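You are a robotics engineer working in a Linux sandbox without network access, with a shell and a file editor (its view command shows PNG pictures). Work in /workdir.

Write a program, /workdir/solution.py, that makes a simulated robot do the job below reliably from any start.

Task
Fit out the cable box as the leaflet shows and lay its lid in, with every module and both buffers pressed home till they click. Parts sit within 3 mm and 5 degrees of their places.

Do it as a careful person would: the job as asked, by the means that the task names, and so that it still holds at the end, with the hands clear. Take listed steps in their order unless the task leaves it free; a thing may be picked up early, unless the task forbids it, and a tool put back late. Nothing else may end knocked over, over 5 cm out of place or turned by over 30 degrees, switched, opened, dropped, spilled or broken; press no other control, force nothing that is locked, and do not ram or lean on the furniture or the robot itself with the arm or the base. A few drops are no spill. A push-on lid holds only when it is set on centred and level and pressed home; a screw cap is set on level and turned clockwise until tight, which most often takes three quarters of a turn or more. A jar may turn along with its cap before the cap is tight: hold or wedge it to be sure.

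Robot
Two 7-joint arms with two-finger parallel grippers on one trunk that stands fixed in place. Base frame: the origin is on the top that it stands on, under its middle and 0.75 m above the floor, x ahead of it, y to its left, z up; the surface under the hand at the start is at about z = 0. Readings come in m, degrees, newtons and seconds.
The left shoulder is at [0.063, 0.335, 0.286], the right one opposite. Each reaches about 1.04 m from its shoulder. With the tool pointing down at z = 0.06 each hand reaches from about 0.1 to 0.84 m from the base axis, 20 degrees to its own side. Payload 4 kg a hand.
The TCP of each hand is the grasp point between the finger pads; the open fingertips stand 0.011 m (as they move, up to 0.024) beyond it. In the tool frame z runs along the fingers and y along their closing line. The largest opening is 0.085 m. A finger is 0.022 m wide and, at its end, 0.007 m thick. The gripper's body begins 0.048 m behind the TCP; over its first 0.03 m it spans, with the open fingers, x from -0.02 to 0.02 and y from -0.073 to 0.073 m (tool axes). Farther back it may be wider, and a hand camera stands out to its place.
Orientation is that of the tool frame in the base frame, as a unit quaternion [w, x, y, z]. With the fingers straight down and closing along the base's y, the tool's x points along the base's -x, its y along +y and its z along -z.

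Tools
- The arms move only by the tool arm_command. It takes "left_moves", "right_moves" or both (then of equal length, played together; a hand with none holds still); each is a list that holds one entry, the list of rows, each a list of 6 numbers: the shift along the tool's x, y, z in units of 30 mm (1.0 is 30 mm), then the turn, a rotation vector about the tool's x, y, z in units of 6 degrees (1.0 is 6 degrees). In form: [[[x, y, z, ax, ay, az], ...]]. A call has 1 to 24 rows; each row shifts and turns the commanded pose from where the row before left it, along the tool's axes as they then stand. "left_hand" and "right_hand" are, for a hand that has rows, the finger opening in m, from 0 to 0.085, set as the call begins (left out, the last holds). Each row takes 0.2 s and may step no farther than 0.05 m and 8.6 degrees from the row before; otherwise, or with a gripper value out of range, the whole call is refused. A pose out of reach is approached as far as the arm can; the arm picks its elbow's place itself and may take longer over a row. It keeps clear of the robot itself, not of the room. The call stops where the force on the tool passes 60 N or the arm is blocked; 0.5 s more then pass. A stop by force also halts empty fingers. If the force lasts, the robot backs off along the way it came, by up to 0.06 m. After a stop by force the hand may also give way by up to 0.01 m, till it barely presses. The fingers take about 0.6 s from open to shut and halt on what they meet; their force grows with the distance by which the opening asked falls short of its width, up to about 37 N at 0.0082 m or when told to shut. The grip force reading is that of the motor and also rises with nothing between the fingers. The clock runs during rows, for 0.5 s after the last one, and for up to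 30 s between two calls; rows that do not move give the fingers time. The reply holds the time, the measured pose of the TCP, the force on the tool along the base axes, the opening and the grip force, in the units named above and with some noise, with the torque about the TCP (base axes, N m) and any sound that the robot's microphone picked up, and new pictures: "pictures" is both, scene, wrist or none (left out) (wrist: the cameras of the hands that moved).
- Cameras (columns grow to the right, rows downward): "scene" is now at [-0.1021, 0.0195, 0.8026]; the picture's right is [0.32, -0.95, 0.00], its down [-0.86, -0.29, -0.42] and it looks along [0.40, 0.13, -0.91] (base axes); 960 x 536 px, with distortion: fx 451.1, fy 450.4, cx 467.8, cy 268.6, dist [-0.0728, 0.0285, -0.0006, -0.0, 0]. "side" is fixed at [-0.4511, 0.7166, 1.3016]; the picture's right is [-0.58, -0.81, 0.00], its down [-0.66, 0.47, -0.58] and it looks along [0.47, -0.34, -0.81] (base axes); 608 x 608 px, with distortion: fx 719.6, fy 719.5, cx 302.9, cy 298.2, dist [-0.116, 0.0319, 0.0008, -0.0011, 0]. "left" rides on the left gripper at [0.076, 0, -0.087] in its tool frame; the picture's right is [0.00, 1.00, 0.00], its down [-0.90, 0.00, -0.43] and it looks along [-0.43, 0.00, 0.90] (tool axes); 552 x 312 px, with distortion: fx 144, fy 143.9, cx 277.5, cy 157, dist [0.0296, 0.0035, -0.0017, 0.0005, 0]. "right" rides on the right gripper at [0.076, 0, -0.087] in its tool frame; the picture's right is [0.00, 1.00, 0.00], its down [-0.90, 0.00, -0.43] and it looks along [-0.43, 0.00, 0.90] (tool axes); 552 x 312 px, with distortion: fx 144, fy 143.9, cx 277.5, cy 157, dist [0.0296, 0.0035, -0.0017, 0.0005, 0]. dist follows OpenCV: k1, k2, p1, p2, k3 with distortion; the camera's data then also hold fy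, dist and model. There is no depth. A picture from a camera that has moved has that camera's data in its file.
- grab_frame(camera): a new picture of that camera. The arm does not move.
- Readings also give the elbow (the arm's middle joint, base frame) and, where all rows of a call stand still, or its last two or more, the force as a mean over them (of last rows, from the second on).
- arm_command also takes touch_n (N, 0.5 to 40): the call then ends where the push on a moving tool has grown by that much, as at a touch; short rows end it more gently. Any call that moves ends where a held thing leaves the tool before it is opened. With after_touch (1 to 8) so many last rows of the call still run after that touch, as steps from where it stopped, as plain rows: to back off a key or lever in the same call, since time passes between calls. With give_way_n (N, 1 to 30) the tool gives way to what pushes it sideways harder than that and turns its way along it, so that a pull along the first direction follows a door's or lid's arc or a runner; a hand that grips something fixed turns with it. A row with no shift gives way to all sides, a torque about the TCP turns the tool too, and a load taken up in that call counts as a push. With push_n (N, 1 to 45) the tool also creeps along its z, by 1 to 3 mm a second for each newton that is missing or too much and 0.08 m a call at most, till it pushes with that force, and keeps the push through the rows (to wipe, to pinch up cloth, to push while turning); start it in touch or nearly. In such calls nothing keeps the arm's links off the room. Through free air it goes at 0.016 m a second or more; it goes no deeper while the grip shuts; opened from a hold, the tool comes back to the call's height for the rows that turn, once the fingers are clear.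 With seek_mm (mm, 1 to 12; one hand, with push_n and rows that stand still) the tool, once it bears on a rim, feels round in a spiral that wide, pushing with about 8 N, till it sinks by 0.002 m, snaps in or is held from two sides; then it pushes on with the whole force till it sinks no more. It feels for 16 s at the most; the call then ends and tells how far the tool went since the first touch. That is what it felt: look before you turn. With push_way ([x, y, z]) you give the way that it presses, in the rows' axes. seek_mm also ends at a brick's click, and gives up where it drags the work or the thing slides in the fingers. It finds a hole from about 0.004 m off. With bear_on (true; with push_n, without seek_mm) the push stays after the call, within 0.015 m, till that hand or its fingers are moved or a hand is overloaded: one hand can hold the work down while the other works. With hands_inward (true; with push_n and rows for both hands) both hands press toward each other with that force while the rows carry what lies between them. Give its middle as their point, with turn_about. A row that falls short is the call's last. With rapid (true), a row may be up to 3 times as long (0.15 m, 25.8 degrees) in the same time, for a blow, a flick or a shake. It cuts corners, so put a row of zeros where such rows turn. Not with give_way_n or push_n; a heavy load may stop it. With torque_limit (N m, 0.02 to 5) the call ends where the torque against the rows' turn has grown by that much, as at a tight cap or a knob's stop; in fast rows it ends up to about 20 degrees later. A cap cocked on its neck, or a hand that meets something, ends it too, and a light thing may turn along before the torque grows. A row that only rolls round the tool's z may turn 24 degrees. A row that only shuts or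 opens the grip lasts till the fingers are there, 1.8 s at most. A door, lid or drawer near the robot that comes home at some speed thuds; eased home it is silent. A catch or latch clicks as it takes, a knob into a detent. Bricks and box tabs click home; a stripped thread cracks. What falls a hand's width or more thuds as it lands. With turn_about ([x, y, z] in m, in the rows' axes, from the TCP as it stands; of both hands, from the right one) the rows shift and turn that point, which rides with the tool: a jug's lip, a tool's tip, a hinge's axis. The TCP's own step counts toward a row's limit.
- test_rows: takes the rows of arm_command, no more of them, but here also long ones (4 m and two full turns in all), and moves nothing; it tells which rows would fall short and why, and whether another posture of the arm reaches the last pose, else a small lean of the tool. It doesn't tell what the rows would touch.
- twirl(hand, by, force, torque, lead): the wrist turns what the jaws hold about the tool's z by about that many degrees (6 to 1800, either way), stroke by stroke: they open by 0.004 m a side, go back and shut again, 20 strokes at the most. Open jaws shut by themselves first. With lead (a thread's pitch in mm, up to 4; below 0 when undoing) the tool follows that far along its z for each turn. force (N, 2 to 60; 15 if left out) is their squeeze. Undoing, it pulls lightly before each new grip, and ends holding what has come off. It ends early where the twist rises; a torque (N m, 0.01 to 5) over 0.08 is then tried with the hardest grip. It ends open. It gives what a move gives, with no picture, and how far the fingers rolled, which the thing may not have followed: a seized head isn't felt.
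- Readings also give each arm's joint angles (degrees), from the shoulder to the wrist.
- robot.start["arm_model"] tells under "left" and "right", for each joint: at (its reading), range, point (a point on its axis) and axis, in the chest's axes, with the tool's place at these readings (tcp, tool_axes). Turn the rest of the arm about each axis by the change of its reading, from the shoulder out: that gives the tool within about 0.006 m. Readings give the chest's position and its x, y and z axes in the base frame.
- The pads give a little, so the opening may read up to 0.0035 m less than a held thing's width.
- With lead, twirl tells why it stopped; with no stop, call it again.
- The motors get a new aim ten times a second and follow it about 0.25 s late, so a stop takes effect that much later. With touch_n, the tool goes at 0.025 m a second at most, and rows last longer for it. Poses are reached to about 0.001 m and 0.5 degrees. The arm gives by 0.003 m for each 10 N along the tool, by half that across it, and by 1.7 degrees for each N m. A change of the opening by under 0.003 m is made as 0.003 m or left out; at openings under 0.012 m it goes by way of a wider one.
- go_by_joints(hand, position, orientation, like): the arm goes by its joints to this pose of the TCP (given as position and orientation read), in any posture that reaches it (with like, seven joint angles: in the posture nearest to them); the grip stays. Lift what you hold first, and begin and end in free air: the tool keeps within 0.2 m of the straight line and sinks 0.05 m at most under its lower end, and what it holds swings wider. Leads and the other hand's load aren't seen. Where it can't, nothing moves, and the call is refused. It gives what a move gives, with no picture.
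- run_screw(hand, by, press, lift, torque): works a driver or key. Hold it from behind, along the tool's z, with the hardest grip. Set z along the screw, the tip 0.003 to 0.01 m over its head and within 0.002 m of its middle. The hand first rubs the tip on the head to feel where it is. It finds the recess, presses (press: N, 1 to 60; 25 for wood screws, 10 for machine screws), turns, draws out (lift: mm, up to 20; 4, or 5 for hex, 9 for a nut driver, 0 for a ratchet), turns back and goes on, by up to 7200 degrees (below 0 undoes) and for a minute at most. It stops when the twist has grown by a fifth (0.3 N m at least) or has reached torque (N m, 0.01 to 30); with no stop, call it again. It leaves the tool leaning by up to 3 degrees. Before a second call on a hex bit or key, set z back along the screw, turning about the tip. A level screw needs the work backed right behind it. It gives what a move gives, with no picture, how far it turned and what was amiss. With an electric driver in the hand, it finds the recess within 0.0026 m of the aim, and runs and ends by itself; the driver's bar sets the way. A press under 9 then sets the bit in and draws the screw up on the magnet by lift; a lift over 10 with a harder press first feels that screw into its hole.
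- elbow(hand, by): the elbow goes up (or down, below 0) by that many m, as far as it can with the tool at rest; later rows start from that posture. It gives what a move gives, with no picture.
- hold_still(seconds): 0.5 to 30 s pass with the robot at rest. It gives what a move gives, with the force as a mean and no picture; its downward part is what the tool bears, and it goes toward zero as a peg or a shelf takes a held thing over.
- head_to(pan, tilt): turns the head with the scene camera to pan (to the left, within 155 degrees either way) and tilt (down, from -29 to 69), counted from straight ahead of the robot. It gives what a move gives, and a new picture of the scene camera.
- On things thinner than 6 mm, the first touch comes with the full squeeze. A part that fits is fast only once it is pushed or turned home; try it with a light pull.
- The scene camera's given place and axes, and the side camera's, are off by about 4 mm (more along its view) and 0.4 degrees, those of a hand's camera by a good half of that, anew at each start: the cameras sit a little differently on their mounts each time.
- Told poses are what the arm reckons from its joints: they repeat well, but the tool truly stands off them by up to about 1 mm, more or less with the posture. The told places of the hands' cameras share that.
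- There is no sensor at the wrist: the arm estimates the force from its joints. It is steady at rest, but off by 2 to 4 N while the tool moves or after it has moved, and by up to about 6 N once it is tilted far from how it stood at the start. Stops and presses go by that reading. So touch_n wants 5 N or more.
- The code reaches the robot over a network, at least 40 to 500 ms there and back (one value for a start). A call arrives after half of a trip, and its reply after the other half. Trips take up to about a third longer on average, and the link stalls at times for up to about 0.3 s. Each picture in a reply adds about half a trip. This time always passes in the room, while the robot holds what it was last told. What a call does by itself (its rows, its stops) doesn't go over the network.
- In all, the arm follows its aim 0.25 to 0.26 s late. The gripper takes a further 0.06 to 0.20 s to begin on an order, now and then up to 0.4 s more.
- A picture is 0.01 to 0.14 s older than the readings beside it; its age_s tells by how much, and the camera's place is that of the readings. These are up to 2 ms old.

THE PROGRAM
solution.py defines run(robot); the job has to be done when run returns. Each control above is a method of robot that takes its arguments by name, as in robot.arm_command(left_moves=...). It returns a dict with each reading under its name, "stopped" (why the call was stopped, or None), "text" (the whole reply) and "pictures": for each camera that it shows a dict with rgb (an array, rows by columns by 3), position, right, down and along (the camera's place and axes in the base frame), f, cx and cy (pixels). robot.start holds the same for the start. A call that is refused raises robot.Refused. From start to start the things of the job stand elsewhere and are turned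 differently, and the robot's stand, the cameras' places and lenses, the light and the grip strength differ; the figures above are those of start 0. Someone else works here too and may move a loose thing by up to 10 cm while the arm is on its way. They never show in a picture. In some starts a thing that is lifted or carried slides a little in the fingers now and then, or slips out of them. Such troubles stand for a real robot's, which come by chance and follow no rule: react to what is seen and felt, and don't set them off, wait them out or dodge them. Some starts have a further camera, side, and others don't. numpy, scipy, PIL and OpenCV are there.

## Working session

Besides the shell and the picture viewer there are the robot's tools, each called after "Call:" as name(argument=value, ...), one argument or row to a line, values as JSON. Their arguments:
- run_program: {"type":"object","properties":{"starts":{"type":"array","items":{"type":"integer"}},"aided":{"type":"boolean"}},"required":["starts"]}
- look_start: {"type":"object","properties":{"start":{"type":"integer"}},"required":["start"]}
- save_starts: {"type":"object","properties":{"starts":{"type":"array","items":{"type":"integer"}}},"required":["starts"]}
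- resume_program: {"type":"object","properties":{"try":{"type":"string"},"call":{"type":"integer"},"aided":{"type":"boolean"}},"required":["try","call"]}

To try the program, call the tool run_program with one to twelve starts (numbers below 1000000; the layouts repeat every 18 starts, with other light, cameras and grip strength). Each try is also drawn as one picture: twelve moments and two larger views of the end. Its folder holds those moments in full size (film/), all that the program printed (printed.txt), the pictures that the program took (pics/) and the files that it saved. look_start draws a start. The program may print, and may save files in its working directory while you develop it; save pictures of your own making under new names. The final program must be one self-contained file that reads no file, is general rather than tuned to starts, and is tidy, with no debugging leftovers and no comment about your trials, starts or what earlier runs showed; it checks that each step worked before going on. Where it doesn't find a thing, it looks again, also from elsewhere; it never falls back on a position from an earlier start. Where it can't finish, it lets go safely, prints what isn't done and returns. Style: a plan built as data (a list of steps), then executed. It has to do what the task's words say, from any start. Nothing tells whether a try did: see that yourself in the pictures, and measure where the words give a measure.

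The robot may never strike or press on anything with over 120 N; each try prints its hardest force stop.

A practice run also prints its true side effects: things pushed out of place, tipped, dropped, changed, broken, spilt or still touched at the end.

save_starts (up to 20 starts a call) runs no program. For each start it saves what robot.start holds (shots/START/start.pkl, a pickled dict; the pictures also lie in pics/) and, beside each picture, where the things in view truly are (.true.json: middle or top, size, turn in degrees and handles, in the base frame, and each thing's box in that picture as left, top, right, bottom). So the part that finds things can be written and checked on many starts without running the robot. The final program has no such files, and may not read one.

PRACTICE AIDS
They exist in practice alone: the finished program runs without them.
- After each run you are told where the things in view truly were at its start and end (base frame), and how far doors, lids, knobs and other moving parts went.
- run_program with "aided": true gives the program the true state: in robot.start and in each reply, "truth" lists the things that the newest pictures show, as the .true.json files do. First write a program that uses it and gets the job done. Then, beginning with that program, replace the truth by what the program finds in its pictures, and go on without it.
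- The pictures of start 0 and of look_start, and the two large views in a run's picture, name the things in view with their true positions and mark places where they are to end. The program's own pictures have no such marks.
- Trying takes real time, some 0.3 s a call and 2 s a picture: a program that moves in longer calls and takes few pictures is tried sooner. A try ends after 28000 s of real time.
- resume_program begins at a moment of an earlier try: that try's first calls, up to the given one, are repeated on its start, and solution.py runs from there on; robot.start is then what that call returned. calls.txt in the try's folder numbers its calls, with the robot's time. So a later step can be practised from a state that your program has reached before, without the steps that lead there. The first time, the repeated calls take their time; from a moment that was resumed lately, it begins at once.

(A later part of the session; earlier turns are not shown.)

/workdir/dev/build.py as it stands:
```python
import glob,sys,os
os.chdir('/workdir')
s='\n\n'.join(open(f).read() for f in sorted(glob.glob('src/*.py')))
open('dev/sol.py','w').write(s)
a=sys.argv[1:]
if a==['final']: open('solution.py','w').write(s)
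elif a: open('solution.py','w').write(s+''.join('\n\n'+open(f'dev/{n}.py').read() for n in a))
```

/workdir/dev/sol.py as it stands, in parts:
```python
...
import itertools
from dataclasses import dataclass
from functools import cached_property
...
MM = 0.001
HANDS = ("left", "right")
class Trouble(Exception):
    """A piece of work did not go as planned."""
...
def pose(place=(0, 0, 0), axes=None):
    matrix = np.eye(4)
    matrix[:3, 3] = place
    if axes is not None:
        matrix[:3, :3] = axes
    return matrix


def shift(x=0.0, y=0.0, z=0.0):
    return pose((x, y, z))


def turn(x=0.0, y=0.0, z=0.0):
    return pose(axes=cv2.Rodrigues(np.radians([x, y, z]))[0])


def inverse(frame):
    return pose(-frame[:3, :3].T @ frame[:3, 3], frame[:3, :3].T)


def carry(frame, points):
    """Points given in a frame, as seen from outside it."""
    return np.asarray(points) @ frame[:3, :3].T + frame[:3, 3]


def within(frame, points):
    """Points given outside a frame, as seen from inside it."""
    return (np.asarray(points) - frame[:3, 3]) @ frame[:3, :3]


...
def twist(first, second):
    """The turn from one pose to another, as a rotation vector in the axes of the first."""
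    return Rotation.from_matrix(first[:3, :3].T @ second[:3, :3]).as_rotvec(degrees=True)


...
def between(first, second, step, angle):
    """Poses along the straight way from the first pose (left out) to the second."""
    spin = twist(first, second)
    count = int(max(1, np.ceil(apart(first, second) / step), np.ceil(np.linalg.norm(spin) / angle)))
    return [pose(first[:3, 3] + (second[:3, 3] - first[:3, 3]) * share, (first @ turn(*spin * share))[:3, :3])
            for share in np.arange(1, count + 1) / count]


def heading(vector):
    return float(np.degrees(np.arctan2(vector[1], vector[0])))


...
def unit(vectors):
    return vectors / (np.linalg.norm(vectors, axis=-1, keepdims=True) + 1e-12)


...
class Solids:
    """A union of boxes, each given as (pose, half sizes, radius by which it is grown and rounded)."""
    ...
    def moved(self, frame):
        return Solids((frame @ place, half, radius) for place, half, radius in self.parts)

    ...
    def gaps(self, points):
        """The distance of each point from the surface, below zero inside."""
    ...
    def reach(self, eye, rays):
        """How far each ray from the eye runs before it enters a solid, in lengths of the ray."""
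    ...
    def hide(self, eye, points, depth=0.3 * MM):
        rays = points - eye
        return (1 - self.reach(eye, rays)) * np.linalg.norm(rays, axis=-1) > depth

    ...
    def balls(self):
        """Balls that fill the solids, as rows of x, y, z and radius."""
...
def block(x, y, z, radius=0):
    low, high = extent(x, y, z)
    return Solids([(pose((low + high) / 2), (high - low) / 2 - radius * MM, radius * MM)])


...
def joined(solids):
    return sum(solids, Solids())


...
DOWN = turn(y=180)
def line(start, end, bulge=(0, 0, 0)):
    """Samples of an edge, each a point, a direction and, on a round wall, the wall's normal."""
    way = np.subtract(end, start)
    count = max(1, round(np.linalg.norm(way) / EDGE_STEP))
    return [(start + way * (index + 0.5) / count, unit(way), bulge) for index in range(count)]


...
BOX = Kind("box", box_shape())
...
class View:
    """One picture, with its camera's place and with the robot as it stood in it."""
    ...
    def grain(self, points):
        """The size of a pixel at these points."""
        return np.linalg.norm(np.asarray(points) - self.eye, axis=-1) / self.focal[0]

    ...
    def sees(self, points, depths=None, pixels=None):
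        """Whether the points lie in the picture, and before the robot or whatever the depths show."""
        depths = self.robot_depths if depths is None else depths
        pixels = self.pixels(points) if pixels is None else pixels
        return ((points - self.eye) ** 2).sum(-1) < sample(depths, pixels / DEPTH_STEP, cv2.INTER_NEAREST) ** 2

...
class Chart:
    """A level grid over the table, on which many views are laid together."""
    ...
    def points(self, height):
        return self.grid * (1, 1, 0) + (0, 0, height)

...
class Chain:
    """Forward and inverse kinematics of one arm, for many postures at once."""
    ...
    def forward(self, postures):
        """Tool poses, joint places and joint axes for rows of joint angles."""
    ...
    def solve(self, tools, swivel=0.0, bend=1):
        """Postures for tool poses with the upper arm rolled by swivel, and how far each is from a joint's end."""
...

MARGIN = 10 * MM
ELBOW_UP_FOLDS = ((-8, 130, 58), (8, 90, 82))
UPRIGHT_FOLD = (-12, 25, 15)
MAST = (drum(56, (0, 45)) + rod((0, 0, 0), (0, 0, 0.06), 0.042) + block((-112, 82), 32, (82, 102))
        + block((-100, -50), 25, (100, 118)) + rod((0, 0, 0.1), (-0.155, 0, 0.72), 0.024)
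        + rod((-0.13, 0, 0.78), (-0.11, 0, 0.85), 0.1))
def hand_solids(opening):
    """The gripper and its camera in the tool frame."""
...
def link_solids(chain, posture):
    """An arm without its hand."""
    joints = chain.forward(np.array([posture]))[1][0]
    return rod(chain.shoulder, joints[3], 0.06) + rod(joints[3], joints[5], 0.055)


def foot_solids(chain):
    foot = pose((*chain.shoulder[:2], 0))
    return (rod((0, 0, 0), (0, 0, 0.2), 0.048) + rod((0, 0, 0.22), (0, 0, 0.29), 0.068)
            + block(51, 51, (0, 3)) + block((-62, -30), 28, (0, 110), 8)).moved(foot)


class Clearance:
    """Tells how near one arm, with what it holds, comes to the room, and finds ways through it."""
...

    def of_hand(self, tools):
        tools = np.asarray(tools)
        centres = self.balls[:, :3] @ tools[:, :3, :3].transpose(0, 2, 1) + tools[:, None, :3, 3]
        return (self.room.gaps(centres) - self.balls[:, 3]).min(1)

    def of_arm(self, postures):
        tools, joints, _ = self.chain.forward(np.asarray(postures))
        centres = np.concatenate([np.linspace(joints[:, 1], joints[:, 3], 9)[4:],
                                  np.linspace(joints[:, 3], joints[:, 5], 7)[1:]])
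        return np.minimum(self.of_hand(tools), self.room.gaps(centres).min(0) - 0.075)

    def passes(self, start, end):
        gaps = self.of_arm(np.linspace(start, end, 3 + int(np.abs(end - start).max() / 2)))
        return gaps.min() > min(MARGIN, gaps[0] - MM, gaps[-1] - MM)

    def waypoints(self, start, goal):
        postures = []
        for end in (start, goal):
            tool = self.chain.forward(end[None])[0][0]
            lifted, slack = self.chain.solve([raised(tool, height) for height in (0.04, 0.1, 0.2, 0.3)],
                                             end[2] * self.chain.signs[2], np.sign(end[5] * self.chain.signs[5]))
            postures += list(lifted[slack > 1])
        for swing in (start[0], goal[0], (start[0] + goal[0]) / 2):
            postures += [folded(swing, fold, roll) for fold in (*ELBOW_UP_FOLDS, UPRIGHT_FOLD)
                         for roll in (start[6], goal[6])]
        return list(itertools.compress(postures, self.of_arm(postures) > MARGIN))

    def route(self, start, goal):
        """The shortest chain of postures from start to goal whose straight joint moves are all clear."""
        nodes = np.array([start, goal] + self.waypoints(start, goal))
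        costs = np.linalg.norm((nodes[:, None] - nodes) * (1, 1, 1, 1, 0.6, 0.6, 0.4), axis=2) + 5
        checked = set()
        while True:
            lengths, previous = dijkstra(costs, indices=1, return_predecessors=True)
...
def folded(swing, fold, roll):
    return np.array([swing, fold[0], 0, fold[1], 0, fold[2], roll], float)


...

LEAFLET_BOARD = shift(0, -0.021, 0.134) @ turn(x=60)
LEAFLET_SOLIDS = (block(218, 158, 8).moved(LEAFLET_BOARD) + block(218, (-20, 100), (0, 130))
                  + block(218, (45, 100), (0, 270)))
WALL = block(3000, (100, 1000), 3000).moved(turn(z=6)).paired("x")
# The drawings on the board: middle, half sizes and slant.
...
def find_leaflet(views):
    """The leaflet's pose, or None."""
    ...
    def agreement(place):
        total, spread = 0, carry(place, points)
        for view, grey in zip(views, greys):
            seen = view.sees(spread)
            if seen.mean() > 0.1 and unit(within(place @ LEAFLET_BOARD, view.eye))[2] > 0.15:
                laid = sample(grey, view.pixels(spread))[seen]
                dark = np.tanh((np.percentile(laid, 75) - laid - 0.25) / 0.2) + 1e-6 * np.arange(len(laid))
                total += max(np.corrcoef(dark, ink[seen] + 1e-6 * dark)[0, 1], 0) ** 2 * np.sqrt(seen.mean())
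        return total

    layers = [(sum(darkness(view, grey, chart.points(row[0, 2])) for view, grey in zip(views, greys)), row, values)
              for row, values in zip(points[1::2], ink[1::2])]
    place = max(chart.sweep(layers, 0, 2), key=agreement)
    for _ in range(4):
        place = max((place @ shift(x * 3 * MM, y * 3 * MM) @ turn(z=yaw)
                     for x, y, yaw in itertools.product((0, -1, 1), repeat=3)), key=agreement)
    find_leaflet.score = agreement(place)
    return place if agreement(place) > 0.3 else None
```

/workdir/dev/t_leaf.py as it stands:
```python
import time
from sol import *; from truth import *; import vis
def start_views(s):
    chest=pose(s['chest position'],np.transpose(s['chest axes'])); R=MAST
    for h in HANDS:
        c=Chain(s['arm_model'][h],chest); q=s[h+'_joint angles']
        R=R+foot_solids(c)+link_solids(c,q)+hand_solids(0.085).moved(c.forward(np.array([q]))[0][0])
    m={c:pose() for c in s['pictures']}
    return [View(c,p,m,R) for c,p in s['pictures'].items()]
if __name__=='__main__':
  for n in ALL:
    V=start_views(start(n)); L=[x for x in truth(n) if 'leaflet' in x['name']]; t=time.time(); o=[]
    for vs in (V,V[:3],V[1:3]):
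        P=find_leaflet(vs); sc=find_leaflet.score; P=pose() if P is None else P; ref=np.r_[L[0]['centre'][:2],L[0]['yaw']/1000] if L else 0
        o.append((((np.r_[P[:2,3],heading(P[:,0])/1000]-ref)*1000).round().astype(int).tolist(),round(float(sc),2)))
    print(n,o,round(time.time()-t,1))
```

View /workdir/dev/a.png

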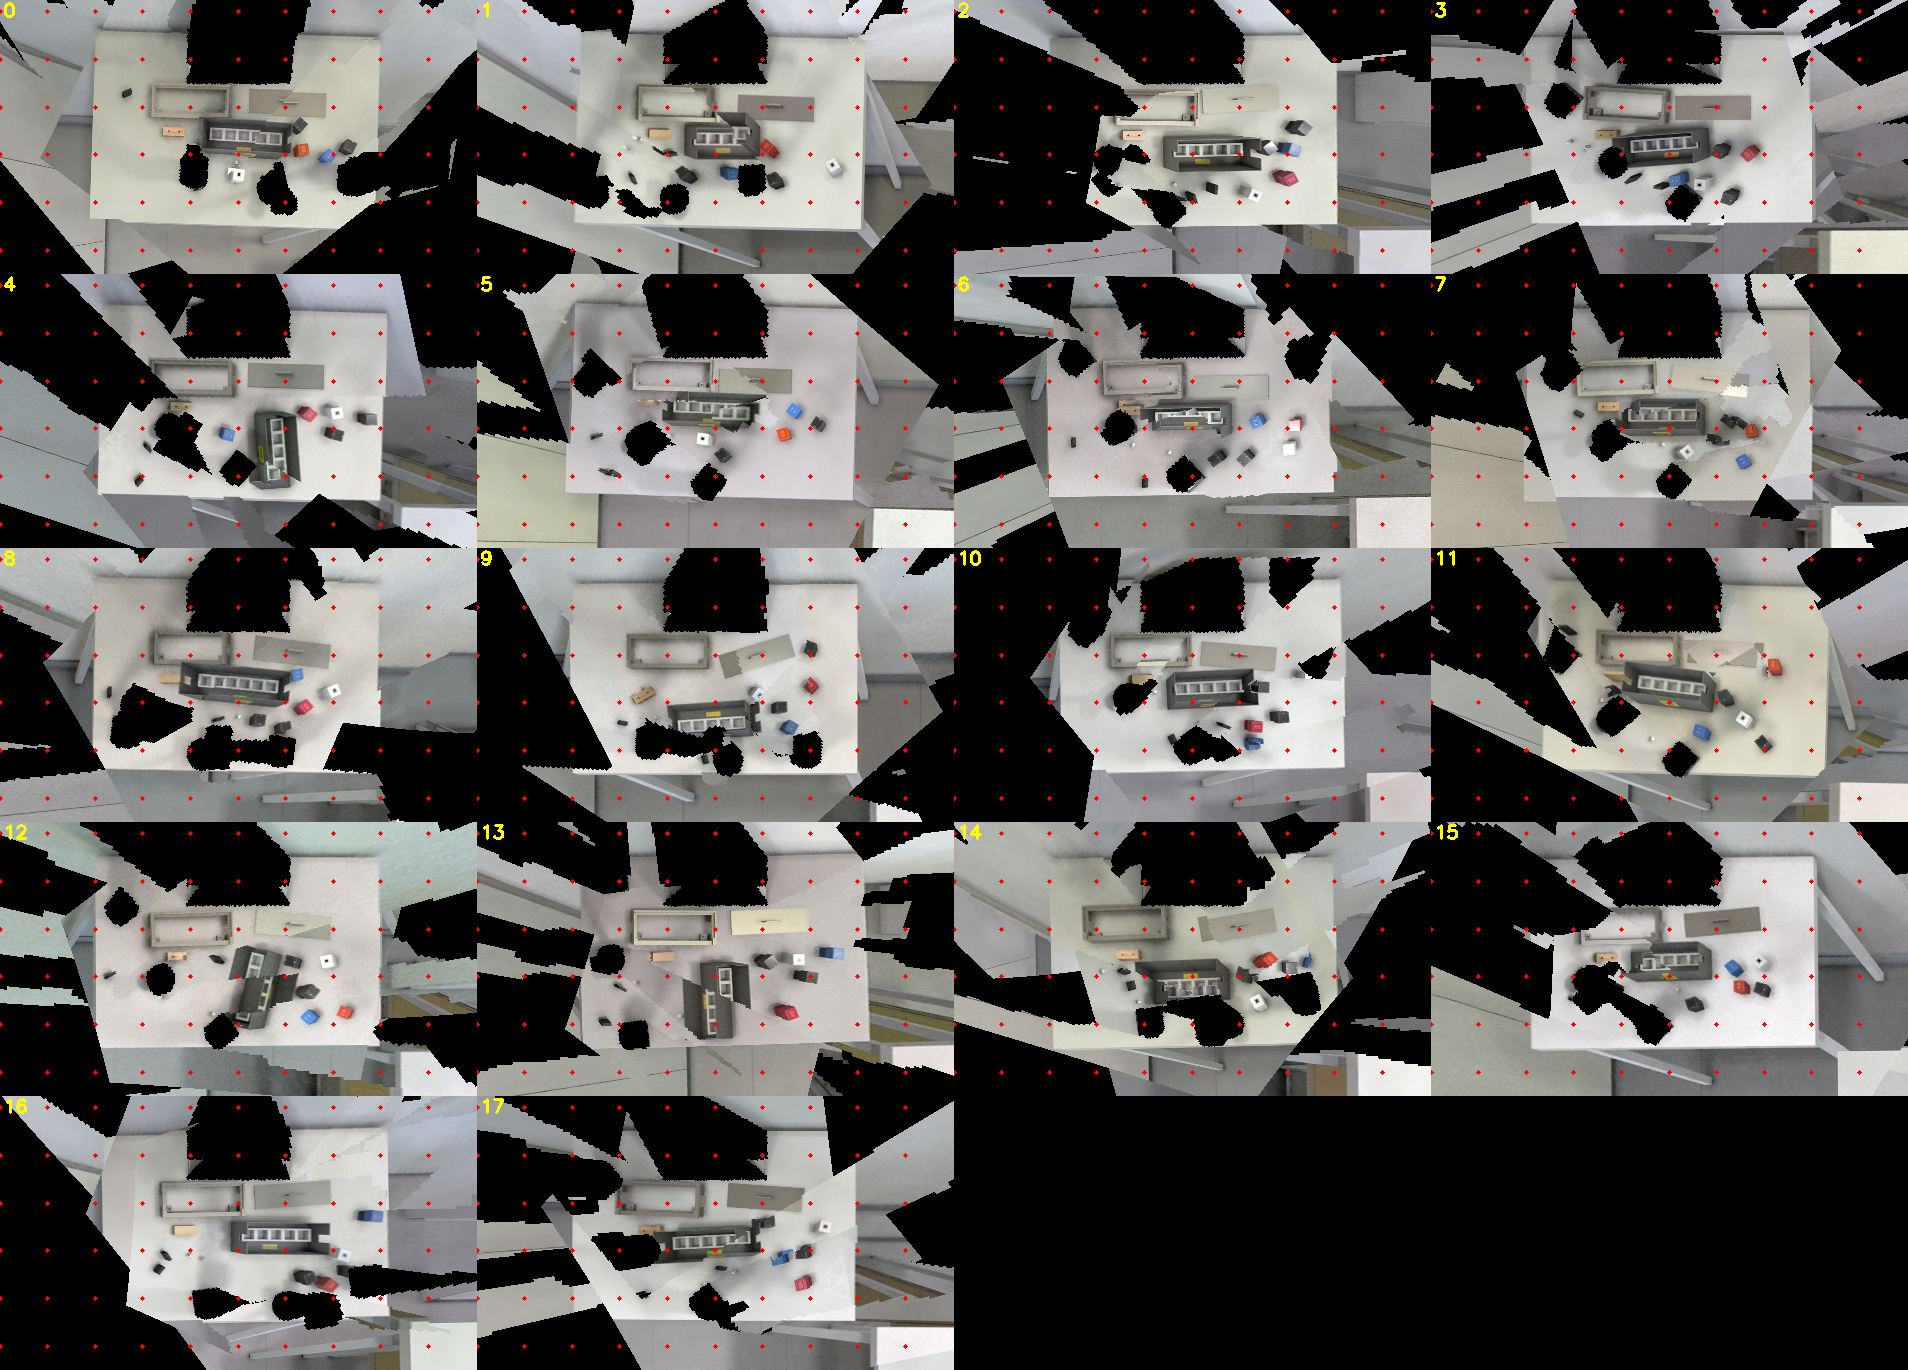

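View /workdir/dev/b.png

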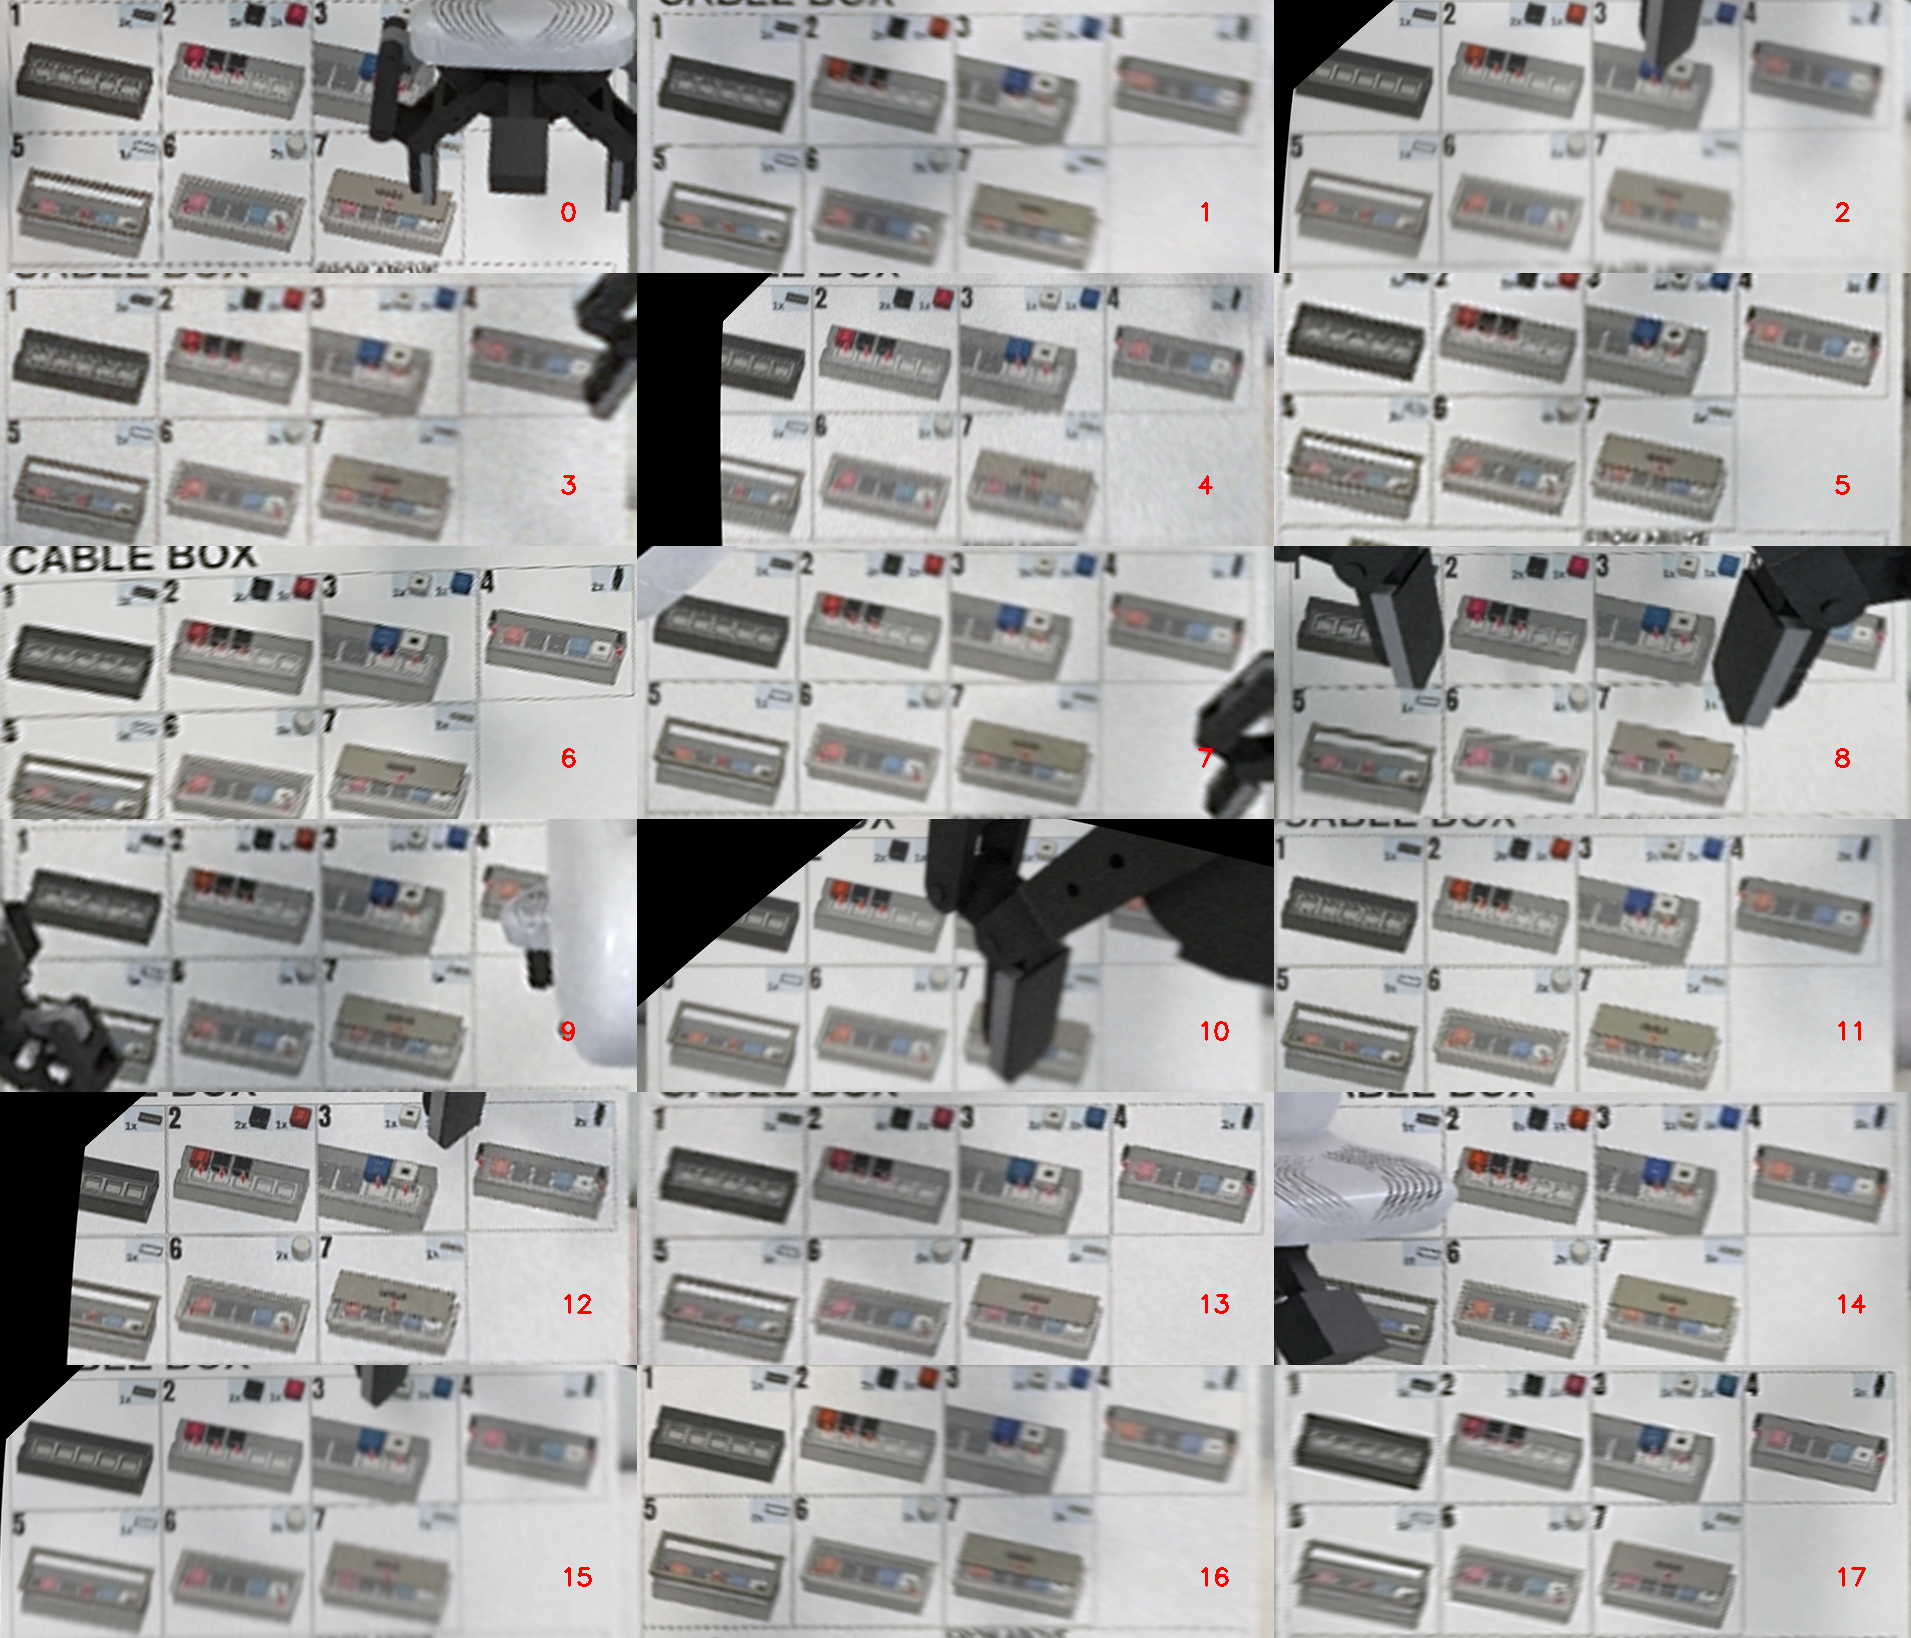

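```bash
cd /workdir
python - <<'E'
s=open('src/50_leaflet.py').read()
s=s.replace("    find_leaflet.score = agreement(place)\n","").replace("turn(z=6)).paired","turn(z=2)).paired")
s=s.replace("LEAFLET_BOARD = shift(0, -0.021, 0.134)","LEAFLET_BOARD = shift(0, -0.025, 0.134)")
s=s.replace("""                dark = np.tanh((np.percentile(laid, 75) - laid - 0.25) / 0.2) + 1e-6 * np.arange(len(laid))
                total += max(np.corrcoef(dark, ink[seen] + 1e-6 * dark)[0, 1], 0) ** 2 * np.sqrt(seen.mean())
""","""                dark = np.tanh((np.percentile(laid, 75) - laid - 0.25) / 0.2)
                match = unit(dark - dark.mean()) @ unit(ink[seen] - ink[seen].mean())
                total += max(match, 0) ** 2 * np.sqrt(seen.mean())
""")
open('src/50_leaflet.py','w').write(s)
s=open('src/45_planner.py').read()
a=s.index("    def of_hand"); b=s.index("    def passes")
s=s[:a]+'''    def of_hand(self, tools):
        centres = self.balls[:, :3] @ np.swapaxes(tools[..., :3, :3], -1, -2) + tools[..., None, :3, 3]
        return (self.room.gaps(centres) - self.balls[:, 3]).min(-1)

    def of_links(self, postures):
        joints = self.chain.forward(postures)[1]
        centres = np.concatenate([np.linspace(joints[:, 1], joints[:, 3], 9)[4:],
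                                  np.linspace(joints[:, 3], joints[:, 5], 7)[1:]])
        return self.room.gaps(centres).min(0) - LINK_RADIUS

    def of_arm(self, postures):
        postures = np.asarray(postures)
        return np.minimum(self.of_hand(self.chain.forward(postures)[0]), self.of_links(postures))

    def postures(self, strokes):
        """For each stroke, a row of tool poses, the posture to begin it in and its cost, infinite if out of reach."""
        chosen, costs = np.zeros((len(strokes), 7)), np.full(len(strokes), np.inf)
        wrists = strokes[..., :3, 3] - self.chain.hand * strokes[..., :3, 2] - self.chain.shoulder
        near = (np.abs(np.linalg.norm(wrists, axis=-1) - 0.485) < 0.245).all(1)
        for swivel, bend in itertools.product(SWIVELS, (1, -1)):
            open_ = np.flatnonzero(near & np.isinf(costs))
            if not len(open_):
                break
            found, slack = self.chain.solve(strokes[open_].reshape(-1, 4, 4), swivel, bend)
            good = (slack > 2) & (found[:, 3] > 20) & (np.abs(found[:, 4]) < 125) & (np.abs(found[:, 5]) > 8)
            good[good] = self.of_links(found[good]) > MARGIN
            cost = np.where(good, 4 / np.maximum(slack, 1) + np.abs(found[:, 6]) / 400 + abs(swivel) / 20, np.inf)
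            found = found.reshape(len(open_), -1, 7)
            smooth = np.ptp(found, axis=1).max(1) < 60
            chosen[open_], costs[open_] = found[:, 0], np.where(smooth, cost.reshape(len(open_), -1).max(1), np.inf)
        return chosen, costs

'''+s[b:]
s=s.replace("MARGIN = 10 * MM\n","MARGIN = 10 * MM\nLINK_RADIUS = 0.07\nSWIVELS = (0, 25, -25, 50, -50)\n")
open('src/45_planner.py','w').write(s)
E
cat > src/52_bench.py <<'E'
# ---------------------------------------------------------------- what is known of the table

TABLE_X, TABLE_Y = (-0.6, 0.6), (-0.7, 0.1)


@dataclass(eq=False)
class Thing:
    kind: Kind
    place: np.ndarray = None
    fitted: bool = False

    @property
    def shape(self):
        return self.kind.shape

    @property
    def middle(self):
        return carry(self.place, self.shape.middle)


class Bench:
    """The table and the things on it. The table's extent is counted from the leaflet."""

    def __init__(self, kinds):
        self.things = [Thing(kind) for kind in kinds]
        self.leaflet = None
        self.height = 0.0
        self.surveyed = False
        self.mounts = defaultdict(pose)

    def the(self, kind):
        return next(thing for thing in self.things if thing.kind is kind)

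    def known(self, but=()):
        return [thing for thing in self.things if thing.place is not None and thing not in but]

    def solids(self, but=()):
        return joined(thing.shape.solids.moved(thing.place) for thing in self.known(but))

    def furniture(self):
        """The table and what stands at its back. Till the table is surveyed, it counts as covered with things."""
        table = block(3000, 3000, (-500, 0 if self.surveyed else 75)).moved(shift(z=self.height))
        return table if self.leaflet is None else table + (LEAFLET_SOLIDS + WALL).moved(self.leaflet)

    def chart(self, cell, border=0.0):
        return Chart(self.leaflet, np.add(TABLE_X, (border, -border)), np.add(TABLE_Y, (border, -border)), cell)

    def move(self, thing, place):
        """Note a thing's new place; the box takes its fitted parts along."""
        if thing.kind is BOX and thing.place is not None:
            for part in self.known():
                if part.fitted:
                    part.place = place @ inverse(thing.place) @ part.place
        thing.place = place
E
cat > src/55_arm.py <<'E'
# ---------------------------------------------------------------- the robot

WIDE_OPEN = 0.085
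STILL = [0.0] * 6


class Slipped(Trouble):
    """The held thing has left the fingers."""


class Body:
    """The link to the robot, its newest readings and its cameras."""

    def __init__(self, robot, bench):
        self.robot, self.bench, self.reading = robot, bench, robot.start
        chest = pose(robot.start["chest position"], np.transpose(robot.start["chest axes"]))
        self.arms = [Arm(name, Chain(robot.start["arm_model"][name], chest), self) for name in HANDS]
        self.fixed_cameras = [camera for camera in robot.start["pictures"] if camera not in HANDS]

    def call(self, control, **arguments):
        try:
            reply = getattr(self.robot, control)(**arguments)
        except self.robot.Refused as refusal:
            raise Trouble(f"the robot refused {control}: {refusal}") from None
        if "left_position" in reply:
            self.reading = reply
        return reply

    def solids(self, but=None):
        return (MAST + joined(foot_solids(arm.chain) for arm in self.arms)
                + joined(arm.solids() for arm in self.arms if arm is not but))

    def views(self, reply):
        return [View(camera, picture, self.bench.mounts, self.solids()) for camera, picture in reply["pictures"].items()]

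    def overview(self):
        """New views of the cameras that stand in the room."""
        return [view for camera in self.fixed_cameras for view in self.views(self.call("grab_frame", camera=camera))]


class Arm:
    """One arm with its gripper. While it works, the other stands upright and out of the way."""

    def __init__(self, name, chain, body):
        self.name, self.chain, self.body = name, chain, body
        self.held = self.hold = self.held_width = None

    def read(self, name):
        return np.array(self.body.reading[f"{self.name}_{name}"])

    @property
    def tool(self):
        return pose(self.read("position"), Rotation.from_quat(np.roll(self.read("orientation"), -1)).as_matrix())

    @property
    def opening(self):
        return float(np.clip(self.read("grip_width"), 0, WIDE_OPEN))

    @property
    def other(self):
        return next(arm for arm in self.body.arms if arm is not self)

    @property
    def parked(self):
        return np.abs(self.read("joint angles")[[1, 3, 5]] - UPRIGHT_FOLD).max() < 12

    def solids(self, posture=None):
        if posture is None:
            return link_solids(self.chain, self.read("joint angles")) + hand_solids(self.opening).moved(self.tool)
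        return link_solids(self.chain, posture)

    def clearance(self, opening, load=Solids(), but=()):
        """The room as this arm will find it, once the other is parked."""
        other, bench = self.other, self.body.bench
        room = (MAST + foot_solids(self.chain) + foot_solids(other.chain) + bench.furniture() + bench.solids(but)
                + link_solids(other.chain, other.read("joint angles") if other.parked else other.parking()))
        return Clearance(self.chain, room, opening, load)

    def parking(self):
        posture = self.read("joint angles")
        return folded(np.clip(posture[0], -150, 150), UPRIGHT_FOLD, np.clip(posture[6], -90, 90))

    def command(self, control, **arguments):
        reply = self.body.call(control, **arguments)
        if self.held:
            self.held.place = self.tool @ self.hold
            narrowed = self.held_width - self.opening > min(6 * MM, 0.6 * self.held_width)
            if narrowed or "left the tool" in (reply["stopped"] or ""):
                name, self.held = self.held.kind.name, None
                raise Slipped(f"the {name} slipped out of the fingers")
        return reply

    def rows(self, rows, opening=None, **options):
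        if opening is not None:
            options[f"{self.name}_hand"] = float(np.clip(opening, 0, WIDE_OPEN))
        return self.command("arm_command", **{f"{self.name}_moves": [rows]}, **options)

    def glide(self, goal, step=20 * MM, **options):
        """Move the tool straight to a pose, in rows of at most this step. Gives the last reply."""
        tools = [self.tool] + between(self.tool, goal, step, 6)
        rows = [[*within(last, new[:3, 3]) / (30 * MM), *twist(last, new) / 6] for last, new in zip(tools, tools[1:])]
        for first in range(0, len(rows), 24):
            reply = self.rows(np.array(rows[first:first + 24]).tolist(), **options)
            if reply["stopped"]:
                break
        return reply

    def spread(self, opening):
        self.rows([STILL], opening)

    def look(self):
        return self.body.views(self.rows([STILL], pictures="wrist"))[0]

    def park(self):
        if not self.parked:
            self.follow(self.parking())

    def travel(self, posture):
        self.other.park()
        self.follow(posture)

    def follow(self, goal):
        """Go to a posture by a route that is clear of everything known."""
        bench = self.body.bench
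        room = self.body.solids(but=self) + bench.furniture() + bench.solids(but=[self.held])
        load = self.held.shape.solids.moved(self.hold) if self.held else Solids()
        route = Clearance(self.chain, room, self.opening, load).route(self.read("joint angles"), goal)
        for start, end in zip(route, route[1:]):
            self.hop(start, end)

    def hop(self, start, end):
        """Move the joints evenly, in pieces along which the tool keeps near a straight line."""
        tools = self.chain.forward(np.linspace(start, end, 9))[0]
        path = tools[:, :3, 3]
        sag = min(path[0, 2], path[-1, 2]) - path[:, 2].min()
        if np.linalg.norm(path - np.linspace(path[0], path[-1], 9), axis=1).max() > 0.16 or sag > 0.03:
            self.hop(start, (start + end) / 2)
            self.hop((start + end) / 2, end)
            return
        orientation = np.roll(Rotation.from_matrix(tools[-1, :3, :3]).as_quat(), 1)
        reply = self.command("go_by_joints", hand=self.name, position=path[-1].tolist(),
                             orientation=orientation.tolist(), like=end.tolist())
        if reply["stopped"]:
            raise Trouble(f"the {self.name} arm was stopped on its way: {reply['stopped']}")
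E
python - <<'E'
s=open('/workdir/src/55_arm.py').read()
s=s.replace('''    def solids(self, posture=None):
        if posture is None:
            return link_solids(self.chain, self.read("joint angles")) + hand_solids(self.opening).moved(self.tool)
        return link_solids(self.chain, posture)
''','''    def solids(self):
        return link_solids(self.chain, self.read("joint angles")) + hand_solids(self.opening).moved(self.tool)
''')
open('/workdir/src/55_arm.py','w').write(s)
E
cat > src/60_survey.py <<'E'
# ---------------------------------------------------------------- where to look from

HAND_CAMERA = pose((0.076, 0, -0.087), np.transpose([(0, 1, 0), (-0.9026, 0, -0.4305), (-0.4305, 0, 0.9026)]))
SURVEY_HEIGHT = 0.17


def in_sight(tool, points, blinds):
    """Which points a hand's camera would show well, clear of its fingers."""
    camera = tool @ HAND_CAMERA
    x, y, z = within(camera, points).T
    shown = (np.abs(x) < 1.45 * z) & (y > -0.9 * z) & (y < 0.06 * z) & (x * x + y * y + z * z < 0.39 ** 2)
    shown[shown] = ~blinds.hide(camera[:3, 3], points[shown])
    return shown


def blinds_of(body, but=()):
    """What stands on the table and may hide things."""
    return (MAST + joined(foot_solids(arm.chain) for arm in body.arms)
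            + LEAFLET_SOLIDS.moved(body.bench.leaflet) + body.bench.solids(but))


def survey(body, earlier=(), around=None):
    """Views that cover the table, or its part around a point, above all where the earlier ones do not."""
    bench, blinds = body.bench, blinds_of(body)
    cells = bench.chart(0.025, 0.02).points(bench.height + 0.01).reshape(-1, 3)
    cells = cells[blinds.gaps(cells) > 0.012]
    if around is not None:
        cells = cells[np.linalg.norm((cells - around)[:, :2], axis=1) < 0.17]
    need = np.ones(len(cells))
    for view in earlier:
        shown = view.sees(cells) & (view.grain(cells) < 2.7 * MM) & ~blinds.hide(view.eye, cells)
        need[shown] *= 0.6
    tools = np.array([pose(point) @ turn(z=yaw) @ DOWN for yaw in range(0, 360, 45)
                      for point in bench.chart(0.09, 0.02).points(bench.height + SURVEY_HEIGHT).reshape(-1, 3)])
    stands = []
    for arm in body.arms:
        clearance = arm.clearance(WIDE_OPEN)
        postures, costs = clearance.postures(tools[:, None])
        usable = np.flatnonzero(costs < 1)
        stands += [(arm, postures[index], costs[index], in_sight(tools[index], cells, blinds))
                   for index in usable[clearance.of_hand(tools[usable]) > 0.035]]
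    chosen, enough = [], 0.006 * need.sum()
    while len(chosen) < (14 if around is None else 4):
        arm, posture, _, shown = max(stands, key=lambda stand: need[stand[3]].sum() * (1 - 0.4 * stand[2]))
        if need[shown].sum() <= enough:
            break
        need[shown] *= 0.2
        chosen.append((arm, posture))
    views = []
    for arm in sorted(body.arms, key=lambda arm: arm.parked):
        postures = sorted((posture for owner, posture in chosen if owner is arm), key=lambda posture: posture[0])
        for posture in postures:
            with suppress(Trouble):
                arm.travel(posture)
                views.append(arm.look())
    return views
E
sed -i 's/^from dataclasses import dataclass$/from collections import defaultdict\nfrom contextlib import suppress\nfrom dataclasses import dataclass/' src/10_geometry.py
cat > dev/harness.py <<'E'
import pickle as _pickle, time as _time, os as _os
_LOG = open("log.txt", "w"); _T0 = _time.process_time(); _N = [0, 0]
def say(*a): print(*a, file=_LOG, flush=True)
def P(T):
    if T is None: return "None"
    return "(%.1f %.1f %.1f | yaw %.1f tilt %.1f)" % (*T[:3, 3] * 1000, heading(T[:, 1]) - 90, np.degrees(np.arccos(np.clip(abs(T[2, 2]), -1, 1))))
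_call = Body.call
def _logged(self, control, **kw):
    hand = kw.get("hand") or ("left" if "left_moves" in kw else "right")
    short = {k: (len(v[0]) if k.endswith("moves") else np.round(v, 3 if k != "like" else 0).tolist() if not isinstance(v, str) else v) for k, v in kw.items() if k not in ("position", "orientation")}
    try: r = _call(self, control, **kw)
    except Trouble as e:
        say("   c", control, short, "REFUSED", e); raise
    _N[0] += 1
    if r.get("truth"): self.truth = r["truth"]
    extra = [l for l in r["text"].split("\n") if l.startswith("heard")]
    if "left_position" in r:
        a = self.arms[HANDS.index(hand)]
        say("   c%d t%.0f cpu%.0f" % (_N[0], r["t"], _time.process_time() - _T0), control[:3], short, P(a.tool), "q", a.read("joint angles").round().astype(int).tolist(), "F", r[hand + "_ft_force"], "w%.1f" % (r[hand + "_grip_width"] * 1000), extra or "", (r["stopped"] or "")[:150], [l for l in r["text"].split("\n") if "sank" in l or "felt" in l or "spiral" in l] if "seek_mm" in kw else "")
    else: say("   c%d" % _N[0], control, short, r["text"][:200] if control == "test_rows" else "")
    return r
Body.call = _logged
_views = Body.views
def _kept(self, reply):
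    vs = _views(self, reply)
    for v in vs:
        v.number = _N[1]; _N[1] += 1
        meta = dict(tools={a.name: a.tool for a in self.arms}, openings={a.name: a.opening for a in self.arms}, call=_N[0], height=self.bench.height, leaflet=self.bench.leaflet,
                    things=[(t.kind.name, t.place, t.fitted) for t in self.bench.things], truth=reply.get("truth"), holds={a.name: (a.held.kind.name, a.hold) for a in self.arms if a.held})
        with open("views.pkl", "ab") as f: _pickle.dump(({**{k: x for k, x in v.__dict__.items()}, "mounts": dict(v.mounts)}, meta), f)
        say("   view", v.number, v.camera)
    return vs
Body.views = _kept
E
cat > dev/x_survey.py <<'E'
def run(robot):
    bench = Bench([]); body = Body(robot, bench)
    views = body.views(robot.start)
    bench.leaflet = find_leaflet(views); say(P(bench.leaflet), robot.start["left_orientation"], _os.getpid(), _os.getcwd())
    body.arms[1].park(); views += body.overview()
    views += survey(body, views)
    views += body.overview()
E
python dev/build.py harness x_survey && cd dev && python - <<'E'
import time
from sol import *; from truth import *
import pickle
LP=pickle.load(open('leaflets.pkl','rb'))
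class Fake:
    class Refused(Exception): pass
    def __init__(s,n): s.start=start(n); s.r=dict(s.start); s.n=0
    def go_by_joints(s,hand,position,orientation,like):
        s.r={**s.r,hand+'_position':position,hand+'_orientation':orientation,hand+'_joint angles':like}; s.n+=1; return s.r
    def arm_command(s,**k): return {**s.r,'pictures':{'left':s.start['pictures']['left']}}
for n in (0,4,13):
    t=time.time(); b=Bench([]); r=Fake(n); body=Body(r,b); b.leaflet=LP[n]; V=body.views(r.start); print(len(survey(body,V)),r.n,time.time()-t)
E
```

```text
11 15 1.2679715156555176
13 20 1.064201831817627
13 21 1.0384430885314941
```

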